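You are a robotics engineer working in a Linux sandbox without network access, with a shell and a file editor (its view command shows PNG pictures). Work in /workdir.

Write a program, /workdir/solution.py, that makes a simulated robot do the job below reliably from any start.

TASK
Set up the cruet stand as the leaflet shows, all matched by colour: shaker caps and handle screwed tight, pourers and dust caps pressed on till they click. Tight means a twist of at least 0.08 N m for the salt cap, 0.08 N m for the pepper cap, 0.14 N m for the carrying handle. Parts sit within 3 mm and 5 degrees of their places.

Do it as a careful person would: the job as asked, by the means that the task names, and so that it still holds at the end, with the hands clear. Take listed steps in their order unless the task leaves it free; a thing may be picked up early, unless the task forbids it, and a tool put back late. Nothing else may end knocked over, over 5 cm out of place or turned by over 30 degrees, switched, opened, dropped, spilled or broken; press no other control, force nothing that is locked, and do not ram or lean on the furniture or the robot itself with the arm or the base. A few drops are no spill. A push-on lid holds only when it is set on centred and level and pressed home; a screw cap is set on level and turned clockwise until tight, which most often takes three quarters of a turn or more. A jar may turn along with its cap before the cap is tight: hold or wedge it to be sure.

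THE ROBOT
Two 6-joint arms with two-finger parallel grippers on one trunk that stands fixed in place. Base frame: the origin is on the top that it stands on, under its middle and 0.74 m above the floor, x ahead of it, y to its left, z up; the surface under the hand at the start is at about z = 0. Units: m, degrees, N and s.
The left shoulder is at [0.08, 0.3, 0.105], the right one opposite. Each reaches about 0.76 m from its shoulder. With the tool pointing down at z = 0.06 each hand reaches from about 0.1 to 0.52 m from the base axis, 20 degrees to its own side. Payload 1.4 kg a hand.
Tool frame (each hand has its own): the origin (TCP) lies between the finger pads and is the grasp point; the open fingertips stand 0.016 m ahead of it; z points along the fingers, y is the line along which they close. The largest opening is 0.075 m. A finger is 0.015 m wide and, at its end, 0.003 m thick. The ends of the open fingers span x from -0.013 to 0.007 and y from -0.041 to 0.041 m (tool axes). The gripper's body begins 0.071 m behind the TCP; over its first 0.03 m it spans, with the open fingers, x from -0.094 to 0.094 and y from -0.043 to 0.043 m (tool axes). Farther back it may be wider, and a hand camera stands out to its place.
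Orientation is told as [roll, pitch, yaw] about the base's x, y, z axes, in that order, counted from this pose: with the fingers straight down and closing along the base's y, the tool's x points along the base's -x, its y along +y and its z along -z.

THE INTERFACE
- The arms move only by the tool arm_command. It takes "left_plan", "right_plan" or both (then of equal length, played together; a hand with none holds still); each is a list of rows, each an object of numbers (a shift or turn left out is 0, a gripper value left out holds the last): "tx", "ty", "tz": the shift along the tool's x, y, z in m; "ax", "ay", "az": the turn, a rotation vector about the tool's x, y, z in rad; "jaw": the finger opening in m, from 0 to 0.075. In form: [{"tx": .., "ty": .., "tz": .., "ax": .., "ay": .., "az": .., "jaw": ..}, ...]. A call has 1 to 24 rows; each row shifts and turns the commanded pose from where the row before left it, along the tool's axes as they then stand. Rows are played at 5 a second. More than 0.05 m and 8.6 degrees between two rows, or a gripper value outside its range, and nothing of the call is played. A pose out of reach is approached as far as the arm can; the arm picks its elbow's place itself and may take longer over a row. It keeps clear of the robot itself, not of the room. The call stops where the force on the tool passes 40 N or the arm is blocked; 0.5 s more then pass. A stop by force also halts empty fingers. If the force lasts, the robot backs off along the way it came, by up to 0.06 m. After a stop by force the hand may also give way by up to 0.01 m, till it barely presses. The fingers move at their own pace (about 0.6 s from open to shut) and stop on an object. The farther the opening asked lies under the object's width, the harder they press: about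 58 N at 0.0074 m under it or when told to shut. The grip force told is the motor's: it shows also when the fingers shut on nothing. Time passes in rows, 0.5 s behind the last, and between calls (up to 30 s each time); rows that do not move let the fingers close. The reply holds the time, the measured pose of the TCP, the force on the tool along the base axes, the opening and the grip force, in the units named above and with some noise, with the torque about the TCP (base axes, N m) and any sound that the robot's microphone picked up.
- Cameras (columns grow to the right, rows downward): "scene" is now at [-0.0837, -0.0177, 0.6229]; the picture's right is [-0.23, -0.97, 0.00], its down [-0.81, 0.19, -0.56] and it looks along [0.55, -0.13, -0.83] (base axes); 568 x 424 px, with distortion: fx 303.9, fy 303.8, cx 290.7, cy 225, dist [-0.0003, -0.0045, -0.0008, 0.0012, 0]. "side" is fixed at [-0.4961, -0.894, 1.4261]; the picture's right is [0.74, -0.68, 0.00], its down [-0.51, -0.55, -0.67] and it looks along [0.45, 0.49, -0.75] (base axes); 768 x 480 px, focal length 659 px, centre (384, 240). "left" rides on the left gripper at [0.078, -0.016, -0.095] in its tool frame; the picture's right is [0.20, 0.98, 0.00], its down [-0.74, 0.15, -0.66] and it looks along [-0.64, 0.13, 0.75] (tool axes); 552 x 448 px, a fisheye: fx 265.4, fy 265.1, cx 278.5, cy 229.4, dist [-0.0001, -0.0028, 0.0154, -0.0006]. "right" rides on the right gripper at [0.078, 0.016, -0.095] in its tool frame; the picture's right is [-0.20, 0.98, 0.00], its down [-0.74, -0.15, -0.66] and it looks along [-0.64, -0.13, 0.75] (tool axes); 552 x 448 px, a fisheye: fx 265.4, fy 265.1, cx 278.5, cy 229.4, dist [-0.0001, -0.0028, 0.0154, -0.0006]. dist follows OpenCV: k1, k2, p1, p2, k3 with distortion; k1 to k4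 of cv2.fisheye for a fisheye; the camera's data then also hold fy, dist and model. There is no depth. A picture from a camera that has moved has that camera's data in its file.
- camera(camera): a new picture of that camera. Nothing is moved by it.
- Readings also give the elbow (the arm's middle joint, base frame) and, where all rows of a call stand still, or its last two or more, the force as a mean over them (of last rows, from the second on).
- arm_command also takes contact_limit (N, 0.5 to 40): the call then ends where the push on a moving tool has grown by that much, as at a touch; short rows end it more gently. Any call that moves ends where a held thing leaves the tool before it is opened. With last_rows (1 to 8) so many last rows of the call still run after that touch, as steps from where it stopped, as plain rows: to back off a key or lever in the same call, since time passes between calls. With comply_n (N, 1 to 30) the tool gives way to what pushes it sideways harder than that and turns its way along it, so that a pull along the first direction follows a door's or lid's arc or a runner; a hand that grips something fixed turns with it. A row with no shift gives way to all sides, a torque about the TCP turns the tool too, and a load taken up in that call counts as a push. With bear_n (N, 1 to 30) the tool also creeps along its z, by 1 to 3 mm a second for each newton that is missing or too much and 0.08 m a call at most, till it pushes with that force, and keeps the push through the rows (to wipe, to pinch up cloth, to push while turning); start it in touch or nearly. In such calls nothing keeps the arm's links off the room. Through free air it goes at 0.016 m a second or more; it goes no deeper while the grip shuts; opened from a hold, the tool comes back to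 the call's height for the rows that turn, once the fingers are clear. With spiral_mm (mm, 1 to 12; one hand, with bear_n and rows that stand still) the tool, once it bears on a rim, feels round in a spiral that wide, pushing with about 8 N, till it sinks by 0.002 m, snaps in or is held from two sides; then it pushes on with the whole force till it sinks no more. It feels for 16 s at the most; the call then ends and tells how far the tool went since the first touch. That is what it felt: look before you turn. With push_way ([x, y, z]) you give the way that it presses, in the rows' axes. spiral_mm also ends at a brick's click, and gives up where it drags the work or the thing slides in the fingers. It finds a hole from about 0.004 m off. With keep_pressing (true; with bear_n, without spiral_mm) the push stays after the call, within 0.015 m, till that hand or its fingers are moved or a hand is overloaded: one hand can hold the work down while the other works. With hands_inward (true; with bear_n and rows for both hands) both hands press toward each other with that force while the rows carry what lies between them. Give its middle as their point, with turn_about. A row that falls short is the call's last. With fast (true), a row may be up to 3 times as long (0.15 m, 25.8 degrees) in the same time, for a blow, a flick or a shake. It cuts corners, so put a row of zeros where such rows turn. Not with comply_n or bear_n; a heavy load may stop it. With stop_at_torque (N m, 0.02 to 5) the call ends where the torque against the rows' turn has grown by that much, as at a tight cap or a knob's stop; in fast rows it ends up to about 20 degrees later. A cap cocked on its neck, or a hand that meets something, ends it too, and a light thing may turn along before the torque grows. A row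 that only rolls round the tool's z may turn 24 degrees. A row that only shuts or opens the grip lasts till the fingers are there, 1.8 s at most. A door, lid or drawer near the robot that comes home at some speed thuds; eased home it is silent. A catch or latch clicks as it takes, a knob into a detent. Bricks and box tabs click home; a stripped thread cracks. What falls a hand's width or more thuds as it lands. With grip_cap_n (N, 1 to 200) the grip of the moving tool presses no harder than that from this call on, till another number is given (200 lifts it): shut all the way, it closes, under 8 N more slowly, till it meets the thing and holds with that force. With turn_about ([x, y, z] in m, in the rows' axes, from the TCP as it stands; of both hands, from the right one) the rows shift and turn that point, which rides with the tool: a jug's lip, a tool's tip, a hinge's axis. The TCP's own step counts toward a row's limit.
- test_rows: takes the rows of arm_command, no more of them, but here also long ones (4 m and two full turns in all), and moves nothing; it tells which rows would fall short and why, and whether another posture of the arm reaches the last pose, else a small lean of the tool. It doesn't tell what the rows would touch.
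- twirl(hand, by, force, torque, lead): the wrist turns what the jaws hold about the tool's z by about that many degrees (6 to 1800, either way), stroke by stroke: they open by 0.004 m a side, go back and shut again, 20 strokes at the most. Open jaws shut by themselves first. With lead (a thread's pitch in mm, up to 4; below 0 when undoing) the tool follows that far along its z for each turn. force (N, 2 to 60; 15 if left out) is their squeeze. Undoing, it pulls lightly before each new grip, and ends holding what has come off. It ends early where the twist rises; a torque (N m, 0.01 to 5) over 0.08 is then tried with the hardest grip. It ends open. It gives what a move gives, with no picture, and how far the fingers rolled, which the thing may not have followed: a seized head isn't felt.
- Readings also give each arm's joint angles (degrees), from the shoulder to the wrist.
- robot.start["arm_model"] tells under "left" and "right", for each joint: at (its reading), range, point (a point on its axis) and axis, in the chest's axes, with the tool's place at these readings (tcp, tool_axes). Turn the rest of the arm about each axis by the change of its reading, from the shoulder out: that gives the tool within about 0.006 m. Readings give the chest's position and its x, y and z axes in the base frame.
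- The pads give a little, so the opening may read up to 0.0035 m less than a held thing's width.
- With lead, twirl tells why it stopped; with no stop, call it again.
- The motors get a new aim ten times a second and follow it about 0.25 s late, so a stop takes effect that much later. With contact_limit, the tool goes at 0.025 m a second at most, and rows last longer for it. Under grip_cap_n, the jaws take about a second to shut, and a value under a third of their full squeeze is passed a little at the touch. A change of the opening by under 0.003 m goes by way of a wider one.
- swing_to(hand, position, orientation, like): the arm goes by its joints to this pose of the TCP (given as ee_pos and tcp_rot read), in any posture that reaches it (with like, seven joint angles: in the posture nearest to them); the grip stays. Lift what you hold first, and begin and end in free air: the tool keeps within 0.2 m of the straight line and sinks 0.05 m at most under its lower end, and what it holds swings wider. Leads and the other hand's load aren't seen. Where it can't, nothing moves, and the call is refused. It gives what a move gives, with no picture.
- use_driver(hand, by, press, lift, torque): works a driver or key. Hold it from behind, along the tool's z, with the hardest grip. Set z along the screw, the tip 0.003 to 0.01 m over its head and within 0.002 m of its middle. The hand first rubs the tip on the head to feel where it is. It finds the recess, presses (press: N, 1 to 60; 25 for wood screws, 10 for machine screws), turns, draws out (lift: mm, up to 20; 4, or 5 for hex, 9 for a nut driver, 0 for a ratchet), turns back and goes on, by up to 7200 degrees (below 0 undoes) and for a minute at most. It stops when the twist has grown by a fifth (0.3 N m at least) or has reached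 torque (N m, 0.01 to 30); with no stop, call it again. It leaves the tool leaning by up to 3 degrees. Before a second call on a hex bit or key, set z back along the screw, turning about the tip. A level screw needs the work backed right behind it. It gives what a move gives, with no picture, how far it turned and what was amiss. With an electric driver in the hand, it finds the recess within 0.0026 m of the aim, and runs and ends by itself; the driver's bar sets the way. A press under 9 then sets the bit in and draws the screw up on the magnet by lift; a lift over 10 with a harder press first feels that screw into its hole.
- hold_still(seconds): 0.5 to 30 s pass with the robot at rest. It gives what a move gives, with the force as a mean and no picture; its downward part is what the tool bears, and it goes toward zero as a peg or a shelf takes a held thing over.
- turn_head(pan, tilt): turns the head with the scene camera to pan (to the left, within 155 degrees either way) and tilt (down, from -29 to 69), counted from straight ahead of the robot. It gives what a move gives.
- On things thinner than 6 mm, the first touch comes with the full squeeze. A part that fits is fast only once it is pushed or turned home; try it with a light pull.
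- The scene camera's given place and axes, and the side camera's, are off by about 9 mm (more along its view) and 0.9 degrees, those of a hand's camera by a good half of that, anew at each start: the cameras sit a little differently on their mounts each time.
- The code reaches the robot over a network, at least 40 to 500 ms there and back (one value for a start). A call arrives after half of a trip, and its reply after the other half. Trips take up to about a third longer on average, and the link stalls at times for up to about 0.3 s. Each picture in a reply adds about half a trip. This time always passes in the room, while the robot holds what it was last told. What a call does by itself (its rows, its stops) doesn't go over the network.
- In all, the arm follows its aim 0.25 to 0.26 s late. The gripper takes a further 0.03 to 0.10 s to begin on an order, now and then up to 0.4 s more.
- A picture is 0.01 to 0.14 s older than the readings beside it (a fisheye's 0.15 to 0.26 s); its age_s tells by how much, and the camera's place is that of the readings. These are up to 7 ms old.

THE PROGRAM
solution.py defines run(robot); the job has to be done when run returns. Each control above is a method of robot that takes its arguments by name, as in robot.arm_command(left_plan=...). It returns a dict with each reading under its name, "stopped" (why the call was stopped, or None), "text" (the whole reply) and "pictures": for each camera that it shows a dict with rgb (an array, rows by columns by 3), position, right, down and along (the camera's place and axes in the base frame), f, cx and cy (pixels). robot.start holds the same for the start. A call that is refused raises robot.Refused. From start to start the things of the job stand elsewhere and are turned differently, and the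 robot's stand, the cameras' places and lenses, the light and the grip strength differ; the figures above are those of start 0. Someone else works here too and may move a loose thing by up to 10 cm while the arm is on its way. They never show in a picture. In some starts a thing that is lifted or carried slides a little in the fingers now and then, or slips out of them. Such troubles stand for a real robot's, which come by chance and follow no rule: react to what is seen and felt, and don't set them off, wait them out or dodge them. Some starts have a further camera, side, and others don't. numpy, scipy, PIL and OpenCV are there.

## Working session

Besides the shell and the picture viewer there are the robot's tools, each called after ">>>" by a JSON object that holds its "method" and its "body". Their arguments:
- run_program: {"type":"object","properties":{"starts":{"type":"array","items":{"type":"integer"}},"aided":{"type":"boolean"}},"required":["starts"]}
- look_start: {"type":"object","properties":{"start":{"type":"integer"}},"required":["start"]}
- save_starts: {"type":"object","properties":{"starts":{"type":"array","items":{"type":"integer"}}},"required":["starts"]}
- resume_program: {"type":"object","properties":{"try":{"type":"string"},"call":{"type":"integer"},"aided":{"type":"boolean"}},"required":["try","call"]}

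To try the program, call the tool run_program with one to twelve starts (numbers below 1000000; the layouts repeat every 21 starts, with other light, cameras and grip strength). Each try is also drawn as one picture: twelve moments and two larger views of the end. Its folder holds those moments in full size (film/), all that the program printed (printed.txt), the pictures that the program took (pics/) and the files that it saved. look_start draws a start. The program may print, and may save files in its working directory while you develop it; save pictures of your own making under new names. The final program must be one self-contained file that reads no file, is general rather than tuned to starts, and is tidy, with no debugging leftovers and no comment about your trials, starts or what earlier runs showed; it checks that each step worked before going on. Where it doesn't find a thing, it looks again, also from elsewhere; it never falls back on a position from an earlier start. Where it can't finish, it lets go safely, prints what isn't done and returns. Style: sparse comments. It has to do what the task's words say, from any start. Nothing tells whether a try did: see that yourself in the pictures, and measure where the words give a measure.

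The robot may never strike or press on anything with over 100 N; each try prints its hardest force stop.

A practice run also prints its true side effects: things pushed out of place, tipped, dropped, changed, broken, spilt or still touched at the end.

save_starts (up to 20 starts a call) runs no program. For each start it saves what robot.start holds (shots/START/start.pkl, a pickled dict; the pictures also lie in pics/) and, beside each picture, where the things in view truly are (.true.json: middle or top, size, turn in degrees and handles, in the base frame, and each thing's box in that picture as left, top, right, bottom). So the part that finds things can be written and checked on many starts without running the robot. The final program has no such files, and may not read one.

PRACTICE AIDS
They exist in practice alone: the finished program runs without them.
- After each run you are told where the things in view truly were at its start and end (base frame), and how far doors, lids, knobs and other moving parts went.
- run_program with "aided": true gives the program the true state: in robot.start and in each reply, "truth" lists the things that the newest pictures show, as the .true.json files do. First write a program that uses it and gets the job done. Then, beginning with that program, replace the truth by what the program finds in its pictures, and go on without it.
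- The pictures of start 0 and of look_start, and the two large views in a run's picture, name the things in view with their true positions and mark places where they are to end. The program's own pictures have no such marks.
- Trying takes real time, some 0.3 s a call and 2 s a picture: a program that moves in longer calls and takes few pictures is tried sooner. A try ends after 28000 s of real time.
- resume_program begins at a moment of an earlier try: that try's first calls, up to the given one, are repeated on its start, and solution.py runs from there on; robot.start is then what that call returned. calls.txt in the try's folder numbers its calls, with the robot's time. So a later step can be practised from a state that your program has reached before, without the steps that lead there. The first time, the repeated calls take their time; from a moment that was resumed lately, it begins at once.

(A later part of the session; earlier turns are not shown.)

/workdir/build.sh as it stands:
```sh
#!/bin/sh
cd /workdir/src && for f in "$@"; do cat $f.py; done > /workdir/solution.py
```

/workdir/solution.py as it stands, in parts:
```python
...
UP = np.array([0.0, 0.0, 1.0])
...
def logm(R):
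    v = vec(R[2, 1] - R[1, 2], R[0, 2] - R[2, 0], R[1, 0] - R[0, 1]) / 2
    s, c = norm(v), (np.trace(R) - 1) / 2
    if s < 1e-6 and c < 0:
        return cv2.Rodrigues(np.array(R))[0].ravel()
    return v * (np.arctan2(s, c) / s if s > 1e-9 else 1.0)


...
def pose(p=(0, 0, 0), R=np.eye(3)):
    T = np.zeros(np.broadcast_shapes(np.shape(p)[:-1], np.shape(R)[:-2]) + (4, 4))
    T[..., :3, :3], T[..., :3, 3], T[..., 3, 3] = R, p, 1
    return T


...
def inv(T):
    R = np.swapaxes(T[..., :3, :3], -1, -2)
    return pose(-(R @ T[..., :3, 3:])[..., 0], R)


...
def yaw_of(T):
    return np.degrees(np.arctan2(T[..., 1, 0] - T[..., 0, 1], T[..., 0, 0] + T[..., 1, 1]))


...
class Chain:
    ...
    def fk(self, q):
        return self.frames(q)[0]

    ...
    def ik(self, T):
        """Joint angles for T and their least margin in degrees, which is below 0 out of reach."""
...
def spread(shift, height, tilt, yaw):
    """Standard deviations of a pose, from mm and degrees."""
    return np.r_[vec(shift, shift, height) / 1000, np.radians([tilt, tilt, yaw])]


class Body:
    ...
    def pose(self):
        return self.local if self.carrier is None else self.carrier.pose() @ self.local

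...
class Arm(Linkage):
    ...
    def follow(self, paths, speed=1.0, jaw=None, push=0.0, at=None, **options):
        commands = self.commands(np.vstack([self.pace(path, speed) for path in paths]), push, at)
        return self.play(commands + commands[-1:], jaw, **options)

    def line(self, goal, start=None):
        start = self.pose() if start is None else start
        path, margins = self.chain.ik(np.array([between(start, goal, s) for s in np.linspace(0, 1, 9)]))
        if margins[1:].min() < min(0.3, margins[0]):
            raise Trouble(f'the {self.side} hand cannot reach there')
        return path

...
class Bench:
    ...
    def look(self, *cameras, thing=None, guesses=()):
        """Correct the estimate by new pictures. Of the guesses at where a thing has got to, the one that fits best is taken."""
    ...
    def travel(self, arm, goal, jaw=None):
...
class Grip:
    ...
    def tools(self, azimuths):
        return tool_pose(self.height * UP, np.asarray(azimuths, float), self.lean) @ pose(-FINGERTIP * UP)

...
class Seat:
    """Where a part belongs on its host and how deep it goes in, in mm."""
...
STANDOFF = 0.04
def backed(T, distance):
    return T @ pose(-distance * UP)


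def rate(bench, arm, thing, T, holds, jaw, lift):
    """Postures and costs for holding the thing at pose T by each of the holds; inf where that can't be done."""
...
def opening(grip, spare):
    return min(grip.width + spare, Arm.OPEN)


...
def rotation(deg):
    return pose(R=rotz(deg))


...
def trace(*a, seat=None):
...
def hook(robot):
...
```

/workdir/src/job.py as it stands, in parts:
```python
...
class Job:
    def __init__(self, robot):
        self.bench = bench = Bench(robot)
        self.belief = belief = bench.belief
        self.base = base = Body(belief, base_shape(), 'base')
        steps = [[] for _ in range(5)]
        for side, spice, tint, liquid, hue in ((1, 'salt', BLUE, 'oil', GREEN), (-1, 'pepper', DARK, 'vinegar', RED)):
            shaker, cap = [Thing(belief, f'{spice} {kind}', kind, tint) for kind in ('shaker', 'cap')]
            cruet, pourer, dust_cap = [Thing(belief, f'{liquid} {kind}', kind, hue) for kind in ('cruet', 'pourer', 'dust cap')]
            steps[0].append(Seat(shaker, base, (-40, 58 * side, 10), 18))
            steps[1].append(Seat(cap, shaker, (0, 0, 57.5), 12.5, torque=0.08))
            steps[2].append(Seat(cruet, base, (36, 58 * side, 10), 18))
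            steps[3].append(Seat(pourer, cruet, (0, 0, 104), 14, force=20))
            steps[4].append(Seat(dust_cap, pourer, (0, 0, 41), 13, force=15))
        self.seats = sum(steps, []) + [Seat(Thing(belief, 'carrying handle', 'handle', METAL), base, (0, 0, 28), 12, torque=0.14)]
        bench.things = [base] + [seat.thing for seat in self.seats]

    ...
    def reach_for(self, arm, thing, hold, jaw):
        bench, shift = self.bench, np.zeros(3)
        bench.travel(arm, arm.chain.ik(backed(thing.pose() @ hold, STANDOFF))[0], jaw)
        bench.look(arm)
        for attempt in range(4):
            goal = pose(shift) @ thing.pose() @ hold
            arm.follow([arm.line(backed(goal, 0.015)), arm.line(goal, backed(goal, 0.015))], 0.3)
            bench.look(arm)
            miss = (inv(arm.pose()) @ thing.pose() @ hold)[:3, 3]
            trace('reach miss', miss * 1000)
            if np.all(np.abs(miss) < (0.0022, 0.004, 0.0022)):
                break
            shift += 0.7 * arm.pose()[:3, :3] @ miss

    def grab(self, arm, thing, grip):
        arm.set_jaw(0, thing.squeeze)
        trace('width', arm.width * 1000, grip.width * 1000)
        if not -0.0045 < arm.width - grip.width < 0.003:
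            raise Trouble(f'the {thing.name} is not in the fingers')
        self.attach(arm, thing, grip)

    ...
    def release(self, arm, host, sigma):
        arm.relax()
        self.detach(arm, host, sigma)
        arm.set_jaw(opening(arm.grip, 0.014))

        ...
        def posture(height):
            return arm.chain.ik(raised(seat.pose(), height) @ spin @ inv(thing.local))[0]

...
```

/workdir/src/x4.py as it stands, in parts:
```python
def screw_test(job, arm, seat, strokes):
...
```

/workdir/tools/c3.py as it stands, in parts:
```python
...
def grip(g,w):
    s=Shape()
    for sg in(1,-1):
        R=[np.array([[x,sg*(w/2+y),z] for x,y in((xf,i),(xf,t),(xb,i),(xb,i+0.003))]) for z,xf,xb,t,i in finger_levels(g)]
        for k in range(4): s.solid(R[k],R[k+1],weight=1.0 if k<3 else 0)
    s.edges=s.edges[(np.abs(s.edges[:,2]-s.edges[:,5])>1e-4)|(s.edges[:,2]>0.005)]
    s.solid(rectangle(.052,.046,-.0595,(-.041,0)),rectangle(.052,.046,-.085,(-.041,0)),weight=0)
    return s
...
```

>>> {"method": "run_program", "body": {"starts": [0,1], "aided": true}}

```text
start 0: the program ran to its end; ended at 179 s after 101 calls; force stops 0; side effects: cr salt cap is still touched; picture: runs/011_start0/film.png
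truly, at the start (base frame, m): oil cruet middle [0.49, 0.109, 0.071], turned 72.0 degrees; vinegar cruet middle [0.438, -0.201, 0.071], turned 30.0 degrees; salt shaker middle [0.361, 0.124, 0.047], turned -57.0 degrees; pepper shaker middle [0.396, -0.271, 0.047], turned 63.0 degrees; oil pourer middle [0.484, 0.285, 0.039], turned -79.0 degrees; oil dust cap middle [0.313, 0.208, 0.023], turned 167.0 degrees; vinegar pourer middle [0.484, -0.353, 0.039], turned -62.0 degrees; vinegar dust cap middle [0.324, -0.286, 0.023], turned 16.0 degrees; salt cap middle [0.225, 0.16, 0.02], turned -128.0 degrees; pepper cap middle [0.244, -0.252, 0.02], turned -33.0 degrees; carrying handle middle [0.244, -0.463, 0.113], turned -2.0 degrees; cruet base middle [0.407, -0.038, 0.032], turned -90.0 degrees; cruet board middle [0.367, -0.038, 0.019], turned -90.0 degrees; red striped towel middle [0.355, 0.582, 0.019], its own corners [[0.329, 0.669, 0.013], [0.264, 0.549, 0.001], [0.342, 0.473, 0.002], [0.528, 0.622, 0.002]], 31% lying open; cruet leaflet middle [0.661, -0.004, 0.133], turned -91.0 degrees
truly, at the end (base frame, m): oil cruet middle [0.49, 0.109, 0.071], turned 72.0 degrees; vinegar cruet middle [0.438, -0.201, 0.071], turned 29.0 degrees; salt shaker middle [0.367, 0.02, 0.057], turned -3.0 degrees; pepper shaker middle [0.396, -0.271, 0.047], turned 63.0 degrees; oil pourer middle [0.484, 0.285, 0.039], turned -79.0 degrees; oil dust cap middle [0.313, 0.208, 0.023], turned 167.0 degrees; vinegar pourer middle [0.484, -0.353, 0.039], turned -63.0 degrees; vinegar dust cap middle [0.324, -0.286, 0.023], turned 16.0 degrees; salt cap middle [0.367, 0.02, 0.093], turned -26.0 degrees; pepper cap middle [0.244, -0.252, 0.02], turned -33.0 degrees; carrying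 handle middle [0.244, -0.463, 0.113], turned -2.0 degrees; cruet base middle [0.407, -0.038, 0.032], turned -90.0 degrees; cruet board middle [0.367, -0.038, 0.019], turned -90.0 degrees; cruet leaflet middle [0.661, -0.004, 0.133], turned -91.0 degrees
Traceback (most recent call last):
  File "solution.py", line 1569, in run
    screw_test(job, arm, seat, 4)
    ~~~~~~~~~~^^^^^^^^^^^^^^^^^^^
  File "solution.py", line 1544, in screw_test
    job.grab(arm, thing, arm.grip)
    ~~~~~~~~^^^^^^^^^^^^^^^^^^^^^^
  File "solution.py", line 1335, in grab
    raise Trouble(f'the {thing.name} is not in the fingers')
<run_path>.Trouble: the salt cap is not in the fingers

start 1: the program ran to its end; ended at 174 s after 91 calls; force stops 0; side effects: none; picture: runs/011_start1/film.png
truly, at the start (base frame, m): oil cruet middle [0.483, 0.202, 0.071], turned 119.0 degrees; vinegar cruet middle [0.406, -0.176, 0.071], turned -86.0 degrees; salt shaker middle [0.387, 0.241, 0.047], turned -164.0 degrees; pepper shaker middle [0.343, -0.202, 0.047], turned -177.0 degrees; oil pourer middle [0.473, 0.316, 0.039], turned 88.0 degrees; oil dust cap middle [0.292, 0.317, 0.023], turned -115.0 degrees; vinegar pourer middle [0.468, -0.302, 0.039], turned -3.0 degrees; vinegar dust cap middle [0.294, -0.295, 0.023], turned 83.0 degrees; salt cap middle [0.243, 0.221, 0.02], turned 9.0 degrees; pepper cap middle [0.262, -0.227, 0.02], turned 23.0 degrees; carrying handle middle [0.25, -0.378, 0.113], turned -55.0 degrees; cruet base middle [0.407, 0.012, 0.032], turned -90.0 degrees; cruet board middle [0.367, 0.012, 0.019], turned -90.0 degrees; cruet leaflet middle [0.653, 0.06, 0.133], turned -88.0 degrees; red striped towel middle [0.355, 0.632, 0.019],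 its own corners [[0.329, 0.719, 0.013], [0.264, 0.599, 0.001], [0.342, 0.523, 0.002], [0.528, 0.672, 0.002]], 31% lying open
truly, at the end (base frame, m): oil cruet middle [0.483, 0.202, 0.071], turned 119.0 degrees; vinegar cruet middle [0.406, -0.176, 0.071], turned -86.0 degrees; salt shaker middle [0.367, 0.07, 0.057], turned 177.0 degrees; pepper shaker middle [0.343, -0.202, 0.047], turned -177.0 degrees; oil pourer middle [0.473, 0.316, 0.039], turned 88.0 degrees; oil dust cap middle [0.292, 0.317, 0.023], turned -115.0 degrees; vinegar pourer middle [0.468, -0.302, 0.039], turned -3.0 degrees; vinegar dust cap middle [0.294, -0.295, 0.023], turned 83.0 degrees; salt cap middle [0.367, 0.07, 0.093], turned 150.0 degrees; pepper cap middle [0.262, -0.227, 0.02], turned 23.0 degrees; carrying handle middle [0.25, -0.378, 0.113], turned -55.0 degrees; cruet base middle [0.407, 0.012, 0.032], turned -90.0 degrees; cruet board middle [0.367, 0.012, 0.019], turned -90.0 degrees; cruet leaflet middle [0.653, 0.06, 0.133], turned -88.0 degrees
Traceback (most recent call last):
  File "solution.py", line 1569, in run
    screw_test(job, arm, seat, 4)
    ~~~~~~~~~~^^^^^^^^^^^^^^^^^^^
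  File "solution.py", line 1544, in screw_test
    job.grab(arm, thing, arm.grip)
    ~~~~~~~~^^^^^^^^^^^^^^^^^^^^^^
  File "solution.py", line 1335, in grab
    raise Trouble(f'the {thing.name} is not in the fingers')
<run_path>.Trouble: the salt cap is not in the fingers
```

```bash
cd /workdir; cat runs/011_start0/trace.txt; tail -22 runs/011_start1/trace.txt
```

```text
[21 35s] == salt shaker left 10 
[25 42s] reach miss [-0.7 -4.2  3.8] 
[27 44s] reach miss [ 1.  -0.   0.7] 
[28 47s] width 37.8 38.0 
[37 62s] settle left 0.3 entry miss [-0.7 -1.2] tilt 0.3 yaw -0.5 h 7.4 | est [-0.5 -1.4 25.4] t1.4 y-0.5 true [-2. -2. 26.] t1 y89
[42 69s] settle left 0.4 entry miss [-0.3  0.2] tilt 0.6 yaw -0.0 h 12.7 | est [ 0.6 -0.4 30.7] t1.2 y-0.0 true [-1. -0. 31.] t1 y90
[43 72s] in 8 | est [ 0.3  0.4 17.8] t0.7 y-0.1 true [-1. -0. 19.] t2 y90
[44 76s] down | est [ 0.9 -0.2 -0.5] t0.1 y-0.0 true [ 0. -1.  0.] t1 y90
[46 76s] looked | est [ 0.5 -0.4 -0.1] t0.9 y-0.0 true [ 0. -1.  0.] t1 y90
[51 80s] released | est [-1.  -0.6 -0.7] t0.3 y0.0 true [-1. -1.  0.] t0 y90
[51 80s] == salt cap left 10 
[55 89s] reach miss [ 0.9 -0.4  1.3] 
[56 92s] width 34.0 34.8 
[70 116s] settle left 0.5 entry miss [ 0.1 -0.3] tilt 0.5 yaw -0.2 h 3.1 | est [-0.1 -0.  15.6] t0.4 y-120.2 true [ 0.  0. 14.] t0 y-119
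[71 118s] in 8 | est [ 0.4 -0.  11.6] t0.8 y-120.2 true [ 0.  0. 11.] t1 y-119
[72 121s] down | est [0.1 0.4 8. ] t0.9 y-120.2 true [0. 0. 8.] t0 y-119
[74 121s] looked | est [0.1 0.1 8.7] t0.6 y-120.2 true [0. 0. 8.] t0 y-119
[77 132s] turn -30 lag [ 0.2 -0.4 -0.6] M [0.05, -0.15, 0.12] Fz 4.8 | est [ 0.1 -0.1  8.4] t0.5 y-149.7 true [0. 0. 8.] t1 y-146
[78 134s] turn -60 lag [ 0.5 -0.5 -0.4] M [-0.02, -0.1, 0.1] Fz -2.2 | est [ 0.3 -0.1  7.9] t0.7 y-179.8 true [0. 0. 8.] t1 y-176
[82 140s] back 100 | est [1.  0.2 7.3] t0.9 y-179.6 true [0. 0. 7.] t0 y-176
[83 142s] width 34.2 34.8 
[84 145s] turn -30 lag [ 0.1 -0.3 -0.5] M [0.03, 0.04, 0.09] Fz 4.8 | est [ 0.  -0.8  6.8] t0.3 y150.9 true [0. 0. 7.] t0 y155
[85 147s] turn -60 lag [-0.  -0.3 -0.4] M [-0.07, -0.08, 0.11] Fz 2.6 | est [ 0.2 -0.7  6.5] t0.3 y120.8 true [0. 0. 7.] t0 y127
[86 150s] turn -90 lag [ 0.3  0.1 -0.2] M [0.02, -0.04, 0.12] Fz -0.2 | est [ 0.3 -0.3  6.2] t0.3 y90.6 true [0. 0. 7.] t0 y97
[87 151s] turn -100 lag [ 0.3 -0.  -0.4] M [0.03, -0.06, 0.11] Fz 0.4 | est [ 0.5 -0.3  6. ] t0.3 y80.8 true [0. 0. 7.] t0 y87
[91 157s] back 110 | est [1.2 0.3 6.7] t0.6 y80.7 true [0. 0. 7.] t0 y87
[92 160s] width 34.0 34.8 
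[93 162s] turn -30 lag [ 0.2 -0.1 -0.2] M [0.11, -0.01, 0.11] Fz 4.7 | est [0.8 0.8 6.4] t0.2 y50.9 true [0. 0. 6.] t0 y57
[94 164s] turn -60 lag [-0.4 -0.  -0.4] M [0.11, 0.01, 0.13] Fz 4.3 | est [0.9 0.8 6. ] t0.4 y21.0 true [0. 0. 6.] t0 y28
[95 167s] turn -90 lag [-0.3  0.3 -0. ] M [0.01, -0.15, 0.11] Fz -0.2 | est [1.5 0.8 5.7] t0.4 y-9.3 true [0. 0. 6.] t0 y-3
[96 169s] turn -110 lag [-0.5  0.6 -0.1] M [0.02, -0.06, 0.11] Fz -0.3 | est [1.4 0.6 5.6] t0.8 y-29.2 true [0. 0. 6.] t0 y-22
[100 175s] back 110 | est [1.8 0.6 5.4] t0.4 y-29.3 true [0. 0. 6.] t0 y-22
[101 179s] width 0.0 34.8 
[41 76s] down | est [0.4 0.4 1.9] t0.3 y179.9 true [-1.  0.  1.] t0 y-91
[43 76s] looked | est [-0.1  0.3  1.7] t0.9 y-179.8 true [-1.  0.  1.] t0 y-91
[48 81s] released | est [-0.3  0.5 -0.2] t0.9 y178.7 true [-1.  1.  0.] t0 y-90
[48 81s] == salt cap left 10 
[52 89s] reach miss [-0.4 -1.3  0.5] 
[53 92s] width 34.2 34.8 
[67 118s] settle left 0.5 entry miss [-0.1 -0.5] tilt 0.1 yaw 0.3 h 5.3 | est [-0.  -0.4 17.8] t0.9 y-179.7 true [ 0. -1. 16.] t2 y179
[68 122s] in 8 | est [-0.2  0.1 12.1] t0.2 y-179.8 true [ 0. -1. 11.] t1 y179
[69 124s] down | est [ 0.4 -0.2  8.3] t1.0 y-179.8 true [0. 0. 8.] t1 y179
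[71 124s] looked | est [ 0.5 -0.5  8.7] t1.0 y-179.5 true [0. 0. 8.] t1 y179
[74 135s] turn -30 lag [ 0.2 -0.3 -0.3] M [0.02, -0.14, 0.1] Fz 2.8 | est [ 0.9 -0.6  8.6] t0.4 y150.6 true [0. 0. 8.] t1 y150
[75 138s] turn -60 lag [ 0.6 -0.3 -0.5] M [-0.02, -0.08, 0.11] Fz -1.2 | est [ 0.1 -0.6  8.6] t0.6 y120.8 true [0. 1. 8.] t1 y120
[76 139s] turn -70 lag [ 0.6 -0.3 -0.3] M [0.0, -0.03, 0.09] Fz -1.9 | est [ 0.2 -0.2  8.6] t0.6 y110.6 true [0. 1. 8.] t1 y110
[80 147s] back 140 | est [ 0.8 -0.1  7. ] t0.7 y110.7 true [0. 0. 7.] t0 y110
[81 149s] width 34.2 34.8 
[82 152s] turn -30 lag [ 0.4 -0.5 -0.3] M [0.11, -0.02, 0.11] Fz 6.7 | est [-0.1  0.2  6.3] t0.6 y81.0 true [0. 1. 7.] t2 y82
[83 154s] turn -60 lag [ 0.1 -0.4 -0.3] M [0.12, 0.03, 0.12] Fz 5.3 | est [ 0.2 -0.   6. ] t0.4 y51.0 true [0. 0. 7.] t1 y52
[84 157s] turn -90 lag [ 0.  -0.2  0. ] M [0.02, -0.13, 0.09] Fz 4.1 | est [0.6 0.2 5.8] t0.2 y20.7 true [0. 1. 7.] t1 y23
[85 160s] turn -120 lag [ 0.2  0.1 -0.2] M [0.01, -0.16, 0.13] Fz -1.1 | est [1.  0.1 5.8] t0.2 y-9.1 true [0. 0. 7.] t1 y-7
[86 162s] turn -140 lag [0.3 0.2 0.1] M [0.04, -0.15, 0.08] Fz 0.0 | est [0.6 0.1 5.8] t0.3 y-29.4 true [0. 1. 6.] t1 y-28
[90 170s] back 140 | est [0.7 0.2 5.5] t0.5 y-29.5 true [0. 0. 6.] t0 y-27
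[91 174s] width 0.0 34.8 
```

```bash
cd /workdir
python - <<'E'
s=open('src/job.py').read()
s=s.replace("Seat(cap, shaker, (0, 0, 57.5), 12.5","Seat(cap, shaker, (0, 0, 63), 7")
s=s.replace('''        bench, shift = self.bench, np.zeros(3)
        bench.travel(arm, arm.chain.ik(backed(thing.pose() @ hold, STANDOFF))[0], jaw)
        bench.look(arm)
        for attempt in range(4):
            goal = pose(shift) @ thing.pose() @ hold
            arm.follow([arm.line(backed(goal, 0.015)), arm.line(goal, backed(goal, 0.015))], 0.3)
            bench.look(arm)
            miss = (inv(arm.pose()) @ thing.pose() @ hold)[:3, 3]
            trace('reach miss', miss * 1000)
            if np.all(np.abs(miss) < (0.0022, 0.004, 0.0022)):
                break
            shift += 0.7 * arm.pose()[:3, :3] @ miss
''','''        self.bench.travel(arm, arm.chain.ik(backed(thing.pose() @ hold, STANDOFF))[0], jaw)
        self.bench.look(arm)
        self.close_in(arm, lambda: thing.pose() @ hold)

    def close_in(self, arm, goal):
        shift = np.zeros(3)
        for attempt in range(5):
            miss = (inv(arm.pose()) @ goal())[:3, 3]
            trace('reach miss', miss * 1000)
            if np.all(np.abs(miss) < (0.0022, 0.0035, 0.0018)):
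                break
            shift += 0.7 * arm.pose()[:3, :3] @ miss * (attempt > 0)
            T = pose(shift) @ goal()
            arm.follow([arm.line(backed(T, 0.015)), arm.line(T, backed(T, 0.015))], 0.3)
            self.bench.look(arm)
''')
s+='''
    def arc(self, arm, seat, hold, way):
        """Postures that carry the hold round the seat's axis, as far as there is room."""
        frame = seat.pose() @ pose(seat.miss()[2, 3] * UP)
        q, cost = rate(self.bench, arm, seat.thing, frame, rotation(way * np.arange(0, 171, 10)) @ hold, opening(arm.grip, 0.016), 0.0)
        return q[:np.argmin(np.r_[cost[1:] < 4, False]) + 1]

    def hold_on(self, arm, seat):
        """The arm's grip as it should be, from the side where the hand now is."""
        M = inv(seat.pose()) @ arm.pose()
        return arm.grip.tools(np.degrees(np.arctan2(-M[0, 1], M[1, 1])))

    def screw(self, arm, seat):
        thing, turned = seat.thing, 0
        for stroke in range(12):
            q = self.arc(arm, seat, rotation(yaw_of(seat.miss())) @ inv(thing.local), -1)
            for k in range(0, len(q) - 1, 2):
                path = q[k:k + 3]
                r = arm.follow([path], 0.8, push=3, at=thing.local[:3, 3])
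                lag = np.degrees(logm(arm.chain.fk(path[-1])[:3, :3] @ arm.pose()[:3, :3].T))
                turned += 10 * (len(path) - 1)
                trace('turn', turned, 'lag', lag, 'M', r[arm.side + '_torque'][2], 'Fz', r[arm.side + '_wrist_force'][2], 'w', arm.width * 1000, seat=seat)
                if lag[2] < -2.5:
                    return
            self.release(arm, seat.host, spread(0.5, 1, 0.5, 1))
            arm.follow([np.vstack([arm.posture(), self.arc(arm, seat, self.hold_on(arm, seat), 1)])])
            self.bench.look(arm)
            hold = self.hold_on(arm, seat)
            self.close_in(arm, lambda: seat.pose() @ pose(seat.miss()[2, 3] * UP) @ hold)
            self.grab(arm, thing, arm.grip)
'''
open('src/job.py','w').write(s)
s=open('src/x4.py').read()
s=s[s.index("def run"):]
s=s.replace("screw_test(job, arm, seat, 4)","job.screw(arm, seat)")
open('src/x4.py','w').write('\n\n'+s)
E
./build.sh geo vision parts belief arm bench things plan job dev x4; python -c "exec(open('solution.py').read())"
```

```text
(no output)
```

>>> {"method": "run_program", "body": {"starts": [0,1], "aided": true}}

```text
start 0: the program ran to its end; ended at 986 s after 581 calls; force stops 0; side effects: none; picture: runs/012_start0/film.png
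truly, at the start (base frame, m): oil cruet middle [0.49, 0.109, 0.071], turned 72.0 degrees; vinegar cruet middle [0.438, -0.201, 0.071], turned 30.0 degrees; salt shaker middle [0.361, 0.124, 0.047], turned -57.0 degrees; pepper shaker middle [0.396, -0.271, 0.047], turned 63.0 degrees; oil pourer middle [0.484, 0.285, 0.039], turned -79.0 degrees; oil dust cap middle [0.313, 0.208, 0.023], turned 167.0 degrees; vinegar pourer middle [0.484, -0.353, 0.039], turned -62.0 degrees; vinegar dust cap middle [0.324, -0.286, 0.023], turned 16.0 degrees; salt cap middle [0.225, 0.16, 0.02], turned -128.0 degrees; pepper cap middle [0.244, -0.252, 0.02], turned -33.0 degrees; carrying handle middle [0.244, -0.463, 0.113], turned -2.0 degrees; cruet base middle [0.407, -0.038, 0.032], turned -90.0 degrees; cruet board middle [0.367, -0.038, 0.019], turned -90.0 degrees; red striped towel middle [0.355, 0.582, 0.019], its own corners [[0.329, 0.669, 0.013], [0.264, 0.549, 0.001], [0.342, 0.473, 0.002], [0.528, 0.622, 0.002]], 31% lying open; cruet leaflet middle [0.661, -0.004, 0.133], turned -91.0 degrees
truly, at the end (base frame, m): oil cruet middle [0.444, 0.02, 0.081], turned 90.0 degrees; vinegar cruet middle [0.438, -0.201, 0.071], turned 29.0 degrees; salt shaker middle [0.369, 0.02, 0.057], turned 0.0 degrees; pepper shaker middle [0.396, -0.271, 0.047], turned 63.0 degrees; oil pourer middle [0.444, 0.02, 0.153], turned -105.0 degrees; oil dust cap middle [0.444, 0.02, 0.177], turned 145.0 degrees; vinegar pourer middle [0.484, -0.353, 0.039], turned -63.0 degrees; vinegar dust cap middle [0.324, -0.286, 0.023], turned 16.0 degrees; salt cap middle [0.369, 0.02, 0.087], turned 47.0 degrees; pepper cap middle [0.244, -0.252, 0.02], turned -33.0 degrees; carrying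 handle middle [0.409, -0.037, 0.142], turned -105.0 degrees; cruet base middle [0.409, -0.037, 0.032], turned -90.0 degrees; cruet board middle [0.367, -0.038, 0.019], turned -90.0 degrees; cruet leaflet middle [0.661, -0.004, 0.133], turned -91.0 degrees; red striped towel middle [0.355, 0.582, 0.019], its own corners [[0.329, 0.669, 0.013], [0.264, 0.549, 0.001], [0.342, 0.473, 0.002], [0.528, 0.622, 0.002]], 31% lying open; green napkin middle [0.099, 0.633, 0.02], its own corners [[0.121, 0.618, 0.001], [0.083, 0.513, 0.001], [0.146, 0.593, 0.011], [0.082, 0.777, 0.001]], 18% lying open

start 1: the program ran to its end; ended at 928 s after 505 calls; force stops 0; side effects: none; picture: runs/012_start1/film.png
truly, at the start (base frame, m): oil cruet middle [0.483, 0.202, 0.071], turned 119.0 degrees; vinegar cruet middle [0.406, -0.176, 0.071], turned -86.0 degrees; salt shaker middle [0.387, 0.241, 0.047], turned -164.0 degrees; pepper shaker middle [0.343, -0.202, 0.047], turned -177.0 degrees; oil pourer middle [0.473, 0.316, 0.039], turned 88.0 degrees; oil dust cap middle [0.292, 0.317, 0.023], turned -115.0 degrees; vinegar pourer middle [0.468, -0.302, 0.039], turned -3.0 degrees; vinegar dust cap middle [0.294, -0.295, 0.023], turned 83.0 degrees; salt cap middle [0.243, 0.221, 0.02], turned 9.0 degrees; pepper cap middle [0.262, -0.227, 0.02], turned 23.0 degrees; carrying handle middle [0.25, -0.378, 0.113], turned -55.0 degrees; cruet base middle [0.407, 0.012, 0.032], turned -90.0 degrees; cruet board middle [0.367, 0.012, 0.019], turned -90.0 degrees; cruet leaflet middle [0.653, 0.06, 0.133], turned -88.0 degrees; red striped towel middle [0.355, 0.632, 0.019], its own corners [[0.329, 0.719, 0.013], [0.264, 0.599, 0.001], [0.342, 0.523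, 0.002], [0.528, 0.672, 0.002]], 31% lying open
truly, at the end (base frame, m): oil cruet middle [0.444, 0.069, 0.081], turned 90.0 degrees; vinegar cruet middle [0.406, -0.176, 0.071], turned -86.0 degrees; salt shaker middle [0.368, 0.07, 0.057], turned 176.0 degrees; pepper shaker middle [0.343, -0.202, 0.047], turned -177.0 degrees; oil pourer middle [0.444, 0.069, 0.153], turned 64.0 degrees; oil dust cap middle [0.246, 0.066, 0.02], turned -47.0 degrees; vinegar pourer middle [0.468, -0.302, 0.039], turned -3.0 degrees; vinegar dust cap middle [0.294, -0.295, 0.023], turned 83.0 degrees; salt cap middle [0.368, 0.07, 0.087], turned 174.0 degrees; pepper cap middle [0.262, -0.227, 0.02], turned 23.0 degrees; carrying handle middle [0.407, 0.012, 0.142], turned -10.0 degrees; cruet base middle [0.407, 0.012, 0.032], turned -90.0 degrees; cruet board middle [0.367, 0.012, 0.019], turned -90.0 degrees; cruet leaflet middle [0.653, 0.06, 0.133], turned -88.0 degrees; red striped towel middle [0.355, 0.632, 0.019], its own corners [[0.329, 0.719, 0.013], [0.264, 0.599, 0.001], [0.342, 0.523, 0.002], [0.528, 0.672, 0.002]], 31% lying open; green napkin middle [0.099, 0.683, 0.02], its own corners [[0.121, 0.668, 0.001], [0.083, 0.563, 0.001], [0.146, 0.643, 0.011], [0.082, 0.827, 0.001]], 18% lying open
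```

```bash
cd /workdir; cat > tools/tr.sh <<'E'
#!/bin/sh
# tr.sh RUN from-pattern to-pattern
sed -n "/$2/,/$3/p" /workdir/runs/$1/trace.txt | sed -e 's/  */ /g' -e 's/\[ /[/g' -e 's/ \]/]/g' -e 's/\. / /g' -e 's/\.\]/]/g'
E
chmod +x tools/tr.sh; tools/tr.sh 012_start0 "== salt cap" "== oil cruet" | awk '/turn/{n++; if(n%5&&n<40)next} /reach|width/{next} {print}' | cut -c1-150 | tail -32;  tools/tr.sh 012_start0 "== oil cruet" "== carry"
```

```text
[75 126s] down | est [-0.7 0.4 1.8] t0.4 y-135.4 true [0 0 2] t1 y-132
[77 126s] looked | est [0.2 1.4 2.7] t1.0 y-135.3 true [0 0 2] t1 y-132
[93 160s] turn 100 lag [-0.3 0 -0.3] M 0.1 Fz 7.2 w 34.0 | est [0.5 0.4 1.3] t0.3 y125.1 true [0 -1 1] t0 y130
[98 169s] turn 190 lag [-0.3 0.5 0.1] M 0.0 Fz 0.2 w 34.0 | est [1 0.7 0.3] t0.6 y34.8 true [-1 -1 1] t1 y41
[114 197s] turn 290 lag [-0 0.2 -0.4] M 0.1 Fz 0.7 w 34.2 | est [0.5 0.8 -0.5] t0.2 y-65.1 true [-1 0 0] t1 y-58
[128 222s] turn 390 lag [-0.3 -0 -0.3] M 0.1 Fz 3.8 w 34.4 | est [0.9 0.6 -0.8] t0.3 y-165.2 true [0 0 -1] t0 y-159
[148 256s] turn 490 lag [-0.1 0.3 0] M 0.2 Fz 6.2 w 34.4 | est [0.6 0.3 -2.5] t0.3 y93.6 true [0 0 -2] t0 y102
[153 265s] turn 590 lag [-0.3 0.3 -0.3] M 0.1 Fz 0.1 w 34.4 | est [1.4 0.6 -3.4] t0.4 y-6.1 true [0 0 -3] t0 y2
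[169 293s] turn 690 lag [-0.3 0.2 -0.1] M 0.1 Fz 0.9 w 34.0 | est [1.8 -0.1 -4.4] t0.4 y-106.3 true [0 0 -4] t0 y-98
[183 318s] turn 790 lag [-0.4 -0.1 -0.1] M 0.2 Fz 6.8 w 34.0 | est [0.4 0.2 -4.5] t0.4 y153.4 true [0 0 -5] t0 y162
[184 320s] turn 810 lag [-0.3 -0.1 -0.3] M 0.1 Fz 7.2 w 34.0 | est [0.7 0.5 -4.7] t0.3 y133.6 true [0 0 -5] t0 y142
[185 322s] turn 830 lag [-0.6 -0.1 -0.3] M 0.1 Fz 1.2 w 34.0 | est [0.8 0.2 -5.1] t0.6 y113.7 true [0 0 -5] t0 y122
[186 324s] turn 850 lag [-0.4 0.2 -0.2] M 0.1 Fz -0.1 w 34.0 | est [1 0.9 -5.4] t0.5 y93.6 true [0 0 -5] t0 y102
[187 326s] turn 870 lag [-0.7 0.3 -0.1] M 0.1 Fz -0.2 w 34.0 | est [1.1 0.4 -5.5] t0.8 y73.5 true [0 0 -5] t0 y82
[188 328s] turn 890 lag [-0.9 0.1 -0.3] M 0.1 Fz 0.1 w 34.0 | est [1.4 0.4 -6] t0.9 y53.7 true [0 0 -5] t0 y63
[204 354s] turn 910 lag [-0.2 -0.1 -1.2] M 0.4 Fz 6.2 w 34.4 | est [0.2 0.2 -5.8] t0.3 y34.7 true [0 0 -6] t0 y48
[205 356s] turn 930 lag [0.1 0.7 -2] M 0.4 Fz 6.3 w 34.4 | est [4.1 -0.3 -6.2] t0.8 y15.4 true [0 0 -6] t0 y47
[206 358s] turn 950 lag [0.2 0.3 -2.2] M 0.4 Fz 6.5 w 34.4 | est [4.5 -1.5 -6.9] t0.4 y-4.4 true [0 0 -6] t0 y47
[207 360s] turn 970 lag [0 -0.1 -2.3] M 0.4 Fz 0.8 w 34.4 | est [2.6 -1 -7.5] t0.1 y-24.3 true [0 0 -6] t0 y47
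[208 362s] turn 990 lag [-0.1 -0.1 -2.1] M 0.5 Fz 0.2 w 34.4 | est [1.7 -0.8 -7.3] t0.1 y-44.5 true [0 0 -6] t0 y47
[209 364s] turn 1010 lag [0.5 0.1 -2.2] M 0.6 Fz 0.4 w 34.4 | est [1.5 -4.6 -7.2] t0.5 y-64.3 true [0 0 -6] t0 y47
[210 366s] turn 1030 lag [-1 0.1 -2.5] M 0.6 Fz 0.3 w 34.2 | est [1.3 0.4 -7.5] t1.0 y-84.1 true [0 0 -6] t0 y47
[211 367s] turn 1040 lag [-0.8 -0.2 -1.5] M 0.4 Fz 0.1 w 34.4 | est [0.2 -1.5 -7.5] t0.8 y-95.0 true [0 0 -6] t0 y47
[222 385s] turn 1060 lag [-0.2 -0.1 -1.3] M 0.3 Fz 7.2 w 34.2 | est [0.4 -0.2 -5.9] t0.2 y-113.8 true [0 0 -5] t0 y47
[223 387s] turn 1080 lag [-0.2 0.5 -1.7] M 0.4 Fz 6.5 w 34.4 | est [3.1 -0.3 -6.1] t0.5 y-133.4 true [0 0 -5] t0 y47
[224 389s] turn 1100 lag [0.4 1.1 -2] M 0.3 Fz 5.2 w 34.2 | est [7.8 -3.1 -6.6] t1.2 y-153.2 true [0 0 -6] t0 y47
[225 391s] turn 1120 lag [1 1.2 -0.9] M 0.2 Fz 0.3 w 33.8 | est [7.7 -6.5 -6.9] t1.6 y-174.2 true [0 0 -6] t0 y47
[226 393s] turn 1140 lag [2.3 1.5 0.7] M 0.1 Fz 0.3 w 28.6 | est [7.5 -13.2 -5.4] t2.8 y164.2 true [0 1 -6] t2 y47
[227 395s] TEXT stopped in row 5 (left hand): the held thing left the tool; the commanded pose is now the measured one stopped in row 5 (left hand): t
[227 395s] turn 1160 lag [3.2 1.3 -12.7] M -0.1 Fz 1.8 w 11.0 | est [8.3 -16.4 -1.2] t3.6 y157.6 true [-1 4 -6] t7 y47
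[232 399s] released | est [1 -0 -4.4] t1.0 y157.4 true [0 0 -6] t0 y47
[232 399s] == oil cruet left 30 
[232 399s] == oil cruet left 30 
[234 403s] reach miss [-1.4 5.7 38.7] 
[236 407s] reach miss [7.2 4.3 6.3] 
[238 410s] reach miss [-4 -0.3 -1.1] 
[240 412s] reach miss [-0.9 -0.4 0.4] 
[241 415s] width 45.9 46.0 
[254 435s] settle left 0.5 entry miss [-0.1 0.8] tilt 0.8 yaw 0.2 h 2.5 | est [-1.4 -0.7 20.5] t0.9 y90.2 true [-2 -1 20] t1 y179
[255 438s] in 8 | est [-1 0.5 19.1] t0.9 y90.3 true [-2 -1 19] t1 y179
[256 441s] down | est [0.4 0.6 2.6] t0.7 y90.3 true [-1 -1 2] t0 y179
[258 441s] looked | est [-0.5 -0.5 3.1] t0.4 y90.2 true [-1 -1 2] t0 y179
[263 445s] released | est [-0.5 -0.4 0.5] t0.3 y90.2 true [0 -1 0] t0 y179
[263 445s] == oil pourer left 30 
[265 451s] reach miss [4.7 2.8 44.5] 
[267 454s] reach miss [6.1 -0.7 4.4] 
[269 457s] reach miss [-3.5 -0.2 -1.4] 
[271 460s] POOR VIEW 0 0.40 
[271 460s] reach miss [-5.1 -0.1 -1.9] 
[273 463s] reach miss [-1.3 -0.4 -0.8] 
[274 466s] width 25.0 26.0 
[289 490s] settle left 1.2 entry miss [0.3 -0.9] tilt 0.6 yaw -0.3 h 10.1 | est [-1.8 0.9 24.1] t1.2 y164.7 true [-2 1 23] t1 y167
[290 493s] in 8 | est [-0.6 -0.4 9.5] t1.0 y164.6 true [0 0 9] t2 y167
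[291 496s] down | est [2 -0.7 6.4] t1.4 y164.9 true [2 0 5] t0 y166
[293 496s] looked | est [2.8 -0.5 6.4] t3.0 y164.9 true [2 0 5] t0 y166
[295 500s] push 5 [-8.0, 4.7, 1.4] | est [0.3 0.1 4.4] t0.8 y164.7 true [1 0 5] t2 y166
[296 501s] push 10 [-0.6, 0.6, 11.9] | est [-0.5 -0.1 3] t0.5 y164.7 true [1 0 5] t2 y166
[297 503s] push 15 [-1.1, 0.1, 16.2] | est [-0.7 0.7 2.3] t0.3 y164.8 true [1 0 5] t2 y166
[298 504s] push 20 [-2.9, 1.8, 19.0] | est [-2.1 1.3 0.2] t0.3 y164.8 true [1 0 4] t2 y166
[299 505s] push 25 [-2.5, 2.1, 22.5] | est [-2.6 1.6 -6.1] t1.4 y164.8 true [1 0 4] t2 y166
[300 507s] push 30 [2.3, -2.5, 27.9] | est [-3.2 2.5 -6.9] t1.6 y164.8 true [1 1 4] t2 y166
[305 511s] released | est [-0.2 -0.4 1.8] t0.3 y165.0 true [-1 0 1] t0 y167
[305 511s] == oil dust cap left 40 
[307 516s] reach miss [1.3 -0.9 41.9] 
[309 519s] reach miss [0 -2.8 0.3] 
[310 522s] width 14.6 13.8 
[323 542s] settle left 0.4 entry miss [1.6 1.5] tilt 0.2 yaw 0.3 h 0.7 | est [-2.3 -0.5 13.7] t0.3 y-104.7 true [-4 0 14] t2 y-111
[331 555s] settle left 0.3 entry miss [0.3 0] tilt 0.7 yaw -0.4 h 7.8 | est [-1.6 1 20.8] t1.3 y-105.4 true [-3 1 21] t3 y-112
[332 558s] in 8 | est [-1.1 0.7 11.3] t0.6 y-105.3 true [-1 1 12] t1 y-111
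[333 560s] TEXT None heard: snap ['heard'] 
[333 560s] down | est [1 -1.7 -0.5] t0.5 y-105.3 true [-1 0 -0] t2 y-110
[335 560s] looked | est [1 -0.4 0.1] t0.9 y-105.0 true [-1 0 -0] t2 y-110
[337 564s] push 5 [-5.1, 4.0, -1.5] | est [-1.2 0.5 -2.3] t0.1 y-105.1 true [0 0 -0] t1 y-110
[338 565s] push 10 [-3.3, 2.6, 3.4] | est [-1.9 1.2 -3.6] t0.6 y-105.2 true [0 0 -0] t1 y-110
[339 566s] push 15 [-0.6, -0.9, 12.6] | est [-3 2 -5.3] t1.0 y-105.2 true [0 0 -0] t1 y-110
[340 568s] push 20 [-1.5, 3.0, 16.4] | est [-3.1 2.6 -6.4] t1.3 y-105.1 true [0 0 -0] t1 y-110
[341 570s] TEXT stopped in row 4 (left hand): the arm was blocked; the commanded pose is now the measured one stops so far: 1 / stopped in row 4 (left hand): the arm was blocked; the commanded pose is now the measured one [] 
[341 570s] push 25 [-0.5, 1.1, 2.0] | est [-0.7 0.6 -2.4] t0.4 y-105.0 true [0 0 -0] t1 y-110
[342 570s] TEXT None stops so far: 1 [] 
[343 571s] TEXT None stops so far: 1 [] 
[344 572s] TEXT None stops so far: 1 [] 
[345 574s] TEXT None stops so far: 1 [] 
[347 574s] released | est [-0.1 0.6 -1.7] t0.7 y-104.8 true [0 0 -0] t0 y-110
[347 574s] == carrying handle right 70 
```

```bash
cd /workdir; tools/tr.sh 012_start0 "== carry" "XXX" | grep -v "stops so far: 1 \[" | awk '/turn/{n++; if(n%6&&n<36)next} /reach|width/{if(n)next} {print}' | cut -c1-150 | head -40; echo; tools/tr.sh 012_start1 "== oil cruet" "== carry" | grep -v reach| cut -c1-150; grep -c . runs/012_start1/trace.txt; grep -i "heard\|stopped" runs/012_start1/trace.txt | cut -c1-150
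```

```text
[347 574s] == carrying handle right 70 
[350 582s] POOR VIEW 0 0.00 
[350 582s] reach miss [7.6 4.2 40.9] 
[352 585s] POOR VIEW 0 0.00 
[352 585s] reach miss [1.1 4.7 0.3] 
[354 589s] POOR VIEW 0 0.00 
[354 589s] reach miss [-0.5 0.9 0.9] 
[355 591s] width 7.2 7.8 
[357 593s] POOR VIEW 0 0.40 
[368 614s] settle left 0.6 entry miss [-1.2 -0.2] tilt 0.1 yaw -0.4 h 3.0 | est [0.1 -1.4 15] t0.3 y89.6 true [-1 -2 15] t0 y179
[375 625s] settle left 0.6 entry miss [0.6 0.4] tilt 0.5 yaw 0.1 h -0.3 | est [0.4 0.5 11.7] t0.5 y90.1 true [0 0 12] t1 y-180
[376 628s] in 8 | est [1.9 0.3 3.1] t1.4 y89.8 true [0 0 4] t0 y179
[377 630s] down | est [1.4 1.1 3.3] t0.5 y89.9 true [0 0 4] t0 y179
[379 630s] looked | est [0.6 0.3 4] t0.1 y89.6 true [0 0 4] t0 y179
[397 666s] turn 120 lag [0.1 0.2 -0.2] M 0.1 Fz 3.9 w 7.2 | est [0.9 0.6 2.8] t0.2 y-30.2 true [0 0 4] t0 y61
[412 693s] turn 240 lag [-0 -0.1 -0.6] M 0.1 Fz 4.8 w 7.0 | est [-0.3 -0.2 2.5] t0.1 y-150.2 true [0 0 4] t0 y-55
[427 721s] turn 360 lag [0.1 -0.1 -0.4] M 0.1 Fz 3.6 w 7.2 | est [-0.3 -0.3 3.5] t0.1 y89.5 true [0 0 3] t0 y-170
[444 750s] turn 470 lag [0.1 -0.2 0.3] M 0.1 Fz 2.7 w 7.0 | est [0.1 0.2 2.4] t0.2 y-21.7 true [0 0 3] t0 y79
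[459 776s] turn 580 lag [0.1 -0.1 -0.4] M 0.1 Fz 3.0 w 7.0 | est [0.4 0.1 2.4] t0.1 y-131.2 true [0 0 3] t0 y-29
[474 803s] turn 690 lag [0.2 -0.1 -0.3] M 0.1 Fz 3.1 w 7.2 | est [0.8 0.3 2] t0.2 y118.6 true [0 0 2] t0 y-138
[475 805s] turn 710 lag [0.2 -0 -0.3] M 0.1 Fz 4.3 w 7.2 | est [0.9 0 2.5] t0.3 y98.6 true [0 0 2] t0 y-158
[476 807s] turn 730 lag [0.4 0.1 -0] M 0.2 Fz 3.3 w 7.2 | est [1 0.4 2.9] t0.4 y78.3 true [0 0 2] t0 y-178
[477 809s] turn 740 lag [0.3 0.1 -0] M 0.1 Fz 3.0 w 7.2 | est [1.4 0.5 3.3] t0.4 y68.3 true [0 0 2] t0 y172
[491 831s] turn 760 lag [0.1 -0.2 -0.6] M 0.1 Fz 5.2 w 7.0 | est [1.1 -0.3 1.8] t0.2 y48.7 true [0 0 2] t0 y152
[492 833s] turn 780 lag [0.1 -0.1 -0.3] M 0.1 Fz 3.8 w 7.0 | est [0.9 0.1 1.5] t0.1 y28.4 true [0 1 2] t0 y131
[493 835s] turn 800 lag [-0.2 0.1 -0.1] M 0.1 Fz 3.4 w 7.0 | est [0.5 0 1.5] t0.2 y8.2 true [0 1 2] t0 y110
[494 837s] turn 820 lag [0 0.2 0.1] M 0.2 Fz 2.9 w 7.0 | est [0.5 0.1 1.8] t0.2 y-12.1 true [0 0 2] t0 y90
[495 839s] turn 840 lag [0.2 0.2 0.1] M 0.1 Fz 1.4 w 7.0 | est [0.5 0.8 2.6] t0.2 y-32.0 true [0 -1 2] t0 y70
[496 841s] turn 850 lag [0.2 0.1 -0.1] M 0.1 Fz 2.4 w 7.0 | est [1.4 0.7 2.8] t0.2 y-41.9 true [0 -1 2] t0 y60
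[512 866s] turn 870 lag [-0.1 -0.3 0.1] M 0.1 Fz 3.6 w 7.0 | est [1 -0.4 1.2] t0.3 y-62.1 true [0 0 2] t0 y42
[513 868s] turn 890 lag [0.3 -0 -0.6] M 0.1 Fz 5.3 w 7.2 | est [0.8 -0.1 1.4] t0.3 y-81.5 true [0 0 2] t0 y25
[514 870s] turn 910 lag [0.4 0.1 -0.1] M 0.1 Fz 3.5 w 7.2 | est [0.8 0.1 0.5] t0.4 y-101.9 true [0 0 2] t0 y5
[515 872s] turn 930 lag [0.5 0 0] M 0.1 Fz 4.3 w 7.2 | est [0.4 0.5 1.4] t0.5 y-122.1 true [0 0 2] t0 y-15
[516 875s] turn 950 lag [0.4 0.1 -0.3] M 0.2 Fz 2.9 w 7.2 | est [0.8 0.8 2.2] t0.4 y-141.8 true [0 0 2] t0 y-34
[517 877s] turn 960 lag [0.5 0.5 -0.1] M 0.1 Fz 3.7 w 7.2 | est [1.8 0.1 2.4] t0.7 y-152.0 true [0 0 2] t0 y-44
[529 896s] turn 980 lag [-0 -0.2 -0.1] M 0.1 Fz 5.8 w 7.0 | est [0.8 -0.7 1] t0.2 y-172.0 true [0 0 2] t0 y-64
[530 898s] turn 1000 lag [0.1 -0.3 -0.1] M 0.1 Fz 5.6 w 7.0 | est [0.3 -0.5 0.7] t0.4 y168.0 true [0 0 2] t0 y-84
[531 900s] turn 1020 lag [0.1 -0.4 0.2] M 0.1 Fz 3.6 w 7.0 | est [-0 -0 0.6] t0.4 y147.7 true [1 0 2] t0 y-105
[532 902s] turn 1040 lag [0.1 0.2 0.1] M 0.1 Fz 3.9 w 7.0 | est [0 0.1 0.9] t0.2 y127.8 true [0 0 1] t0 y-126
[533 904s] turn 1060 lag [0.2 0.2 -0.1] M 0.1 Fz 2.0 w 7.0 | est [0.3 0.8 1.8] t0.3 y108.0 true [0 0 1] t0 y-146

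[191 354s] == oil cruet left 20 
[198 368s] width 45.9 46.0 
[213 395s] settle left 8.3 entry miss [6.1 -3.2] tilt 2.0 yaw 0.4 h 23.3 | est [2.3 4.3 41.2] t3.4 y90.5 true [1 5 17] t2 y-180
[222 411s] settle left 8.2 entry miss [-6.2 -1] tilt 1.5 yaw -0.7 h 21.9 | est [0.9 -4.6 39.8] t3.7 y89.3 true [-1 -3 17] t2 y179
[231 426s] settle left 4.2 entry miss [-5 -1] tilt 1.3 yaw 0.1 h 5.2 | est [0.6 -3.7 23.2] t1.8 y90.1 true [0 -2 1] t3 y-179
[232 429s] in 8 | est [0.7 -4.4 22.7] t1.7 y90.1 true [0 -2 1] t3 y-179
[233 433s] down | est [1.1 -3.2 22.5] t2.7 y90.1 true [0 -2 1] t2 y-179
[235 433s] looked | est [0.6 -3.6 19.2] t2.4 y89.6 true [0 -2 1] t2 y-180
[240 437s] released | est [-0.1 -0.2 -0] t0.2 y91.8 true [0 0 0] t0 y-180
[240 437s] == oil pourer left 30 
[244 446s] POOR VIEW 0 0.40 
[246 449s] POOR VIEW 0 0.40 
[247 452s] width 24.9 26.0 
[263 483s] settle left 2.8 entry miss [-0 2.5] tilt 0.3 yaw 0.4 h 1.6 | est [-2.3 1.5 15.6] t0.5 y-29.6 true [-3 1 15] t4 y-26
[270 494s] settle left 0.3 entry miss [0.3 -0.2] tilt 0.9 yaw 0.6 h 3.0 | est [-0.3 0.1 17] t1.1 y-29.4 true [-1 0 16] t3 y-26
[271 498s] in 8 | est [-0.4 0.2 14.8] t1.0 y-29.4 true [0 0 14] t3 y-26
[272 500s] down | est [0.9 -0.6 3.9] t1.0 y-29.5 true [1 -1 3] t3 y-26
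[274 500s] looked | est [0.5 -1.3 3.9] t0.9 y-29.5 true [1 -1 3] t3 y-26
[276 504s] push 5 [-2.2, 0.5, 5.6] | est [0.6 0.2 3.2] t0.6 y-29.6 true [1 0 3] t3 y-27
[277 506s] push 10 [-2.5, 2.3, 9.4] | est [-0.3 0.5 2.3] t0.5 y-29.7 true [1 0 3] t3 y-27
[278 507s] push 15 [0.4, 0.2, 17.3] | est [-0.7 0.3 1.7] t0.5 y-29.8 true [1 0 3] t3 y-27
[279 508s] push 20 [-1.8, 1.0, 19.5] | est [-1.3 1.7 0.8] t0.5 y-29.7 true [1 0 2] t3 y-27
[280 510s] push 25 [0.4, -0.3, 23.2] | est [-3 1.5 -5.9] t1.3 y-29.9 true [1 0 2] t3 y-27
[281 511s] push 30 [-3.0, 1.5, 24.4] | est [-2.7 2.6 -6.3] t1.5 y-29.7 true [1 0 2] t3 y-27
[286 515s] released | est [0.5 -0.3 2.1] t0.7 y-29.7 true [0 0 1] t0 y-26
[286 515s] == oil dust cap left 30 
[291 526s] width 14.6 13.8 
[298 540s] TEXT None heard: snap ['heard'] 
[306 552s] settle left 9.9 entry miss [-7.8 8.8] tilt 1.9 yaw -0.1 h -0.4 | est [9.5 -6.4 12.6] t1.9 y134.9 true [-1 -3 13] t3 y138
[315 568s] settle left 2.6 entry miss [1 -1.6] tilt 1.1 yaw 0.3 h -1.3 | est [-1.2 0.8 11.7] t1.2 y135.3 true [-1 1 13] t1 y138
[324 583s] settle left 1.7 entry miss [3.3 1.8] tilt 0.2 yaw -0.4 h 4.1 | est [-3.5 -2.3 17] t0.4 y134.6 true [-4 -2 18] t1 y137
[325 587s] in 8 | est [-4 -4.5 12.6] t0.2 y134.4 true [-3 -3 14] t1 y137
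[326 590s] down | est [3.3 -6.7 12.9] t3.0 y134.6 true [-2 -4 13] t4 y137
[328 590s] looked | est [4 -7.3 13.2] t3.2 y134.6 true [-2 -4 13] t4 y138
[330 594s] push 5 [-1.5, 1.2, 7.5] | est [2.9 -6.1 12.1] t2.9 y134.6 true [-3 -4 13] t4 y138
[331 595s] push 10 [-1.7, -0.1, 14.2] | est [2 -5.2 10.9] t2.4 y134.5 true [-3 -5 13] t4 y137
[332 597s] push 15 [-4.1, 2.0, 17.3] | est [-0.2 -3.5 9.7] t1.6 y134.5 true [-4 -5 13] t3 y137
[333 599s] push 20 [0.4, -0.3, 24.1] | est [-1.9 -3.2 2.9] t0.6 y134.4 true [-4 -6 12] t3 y137
[334 600s] push 25 [-6.1, 2.5, 21.9] | est [-2.6 -3.4 2.1] t0.3 y134.3 true [-3 -6 13] t3 y137
[335 601s] push 30 [-2.3, -0.6, 25.4] | est [-3 -3.5 2] t0.2 y134.3 true [-4 -6 13] t3 y137
[338 605s] TEXT None heard: thud ['heard'] 
[340 605s] released | est [-0 0 -0] t0.0 y133.9 true [-194 -7 -157] t90 y-111
[340 605s] == carrying handle right 70 
248
[298 540s]    TEXT None heard: snap ['heard'] 
[338 605s]    TEXT None heard: thud ['heard'] 
```

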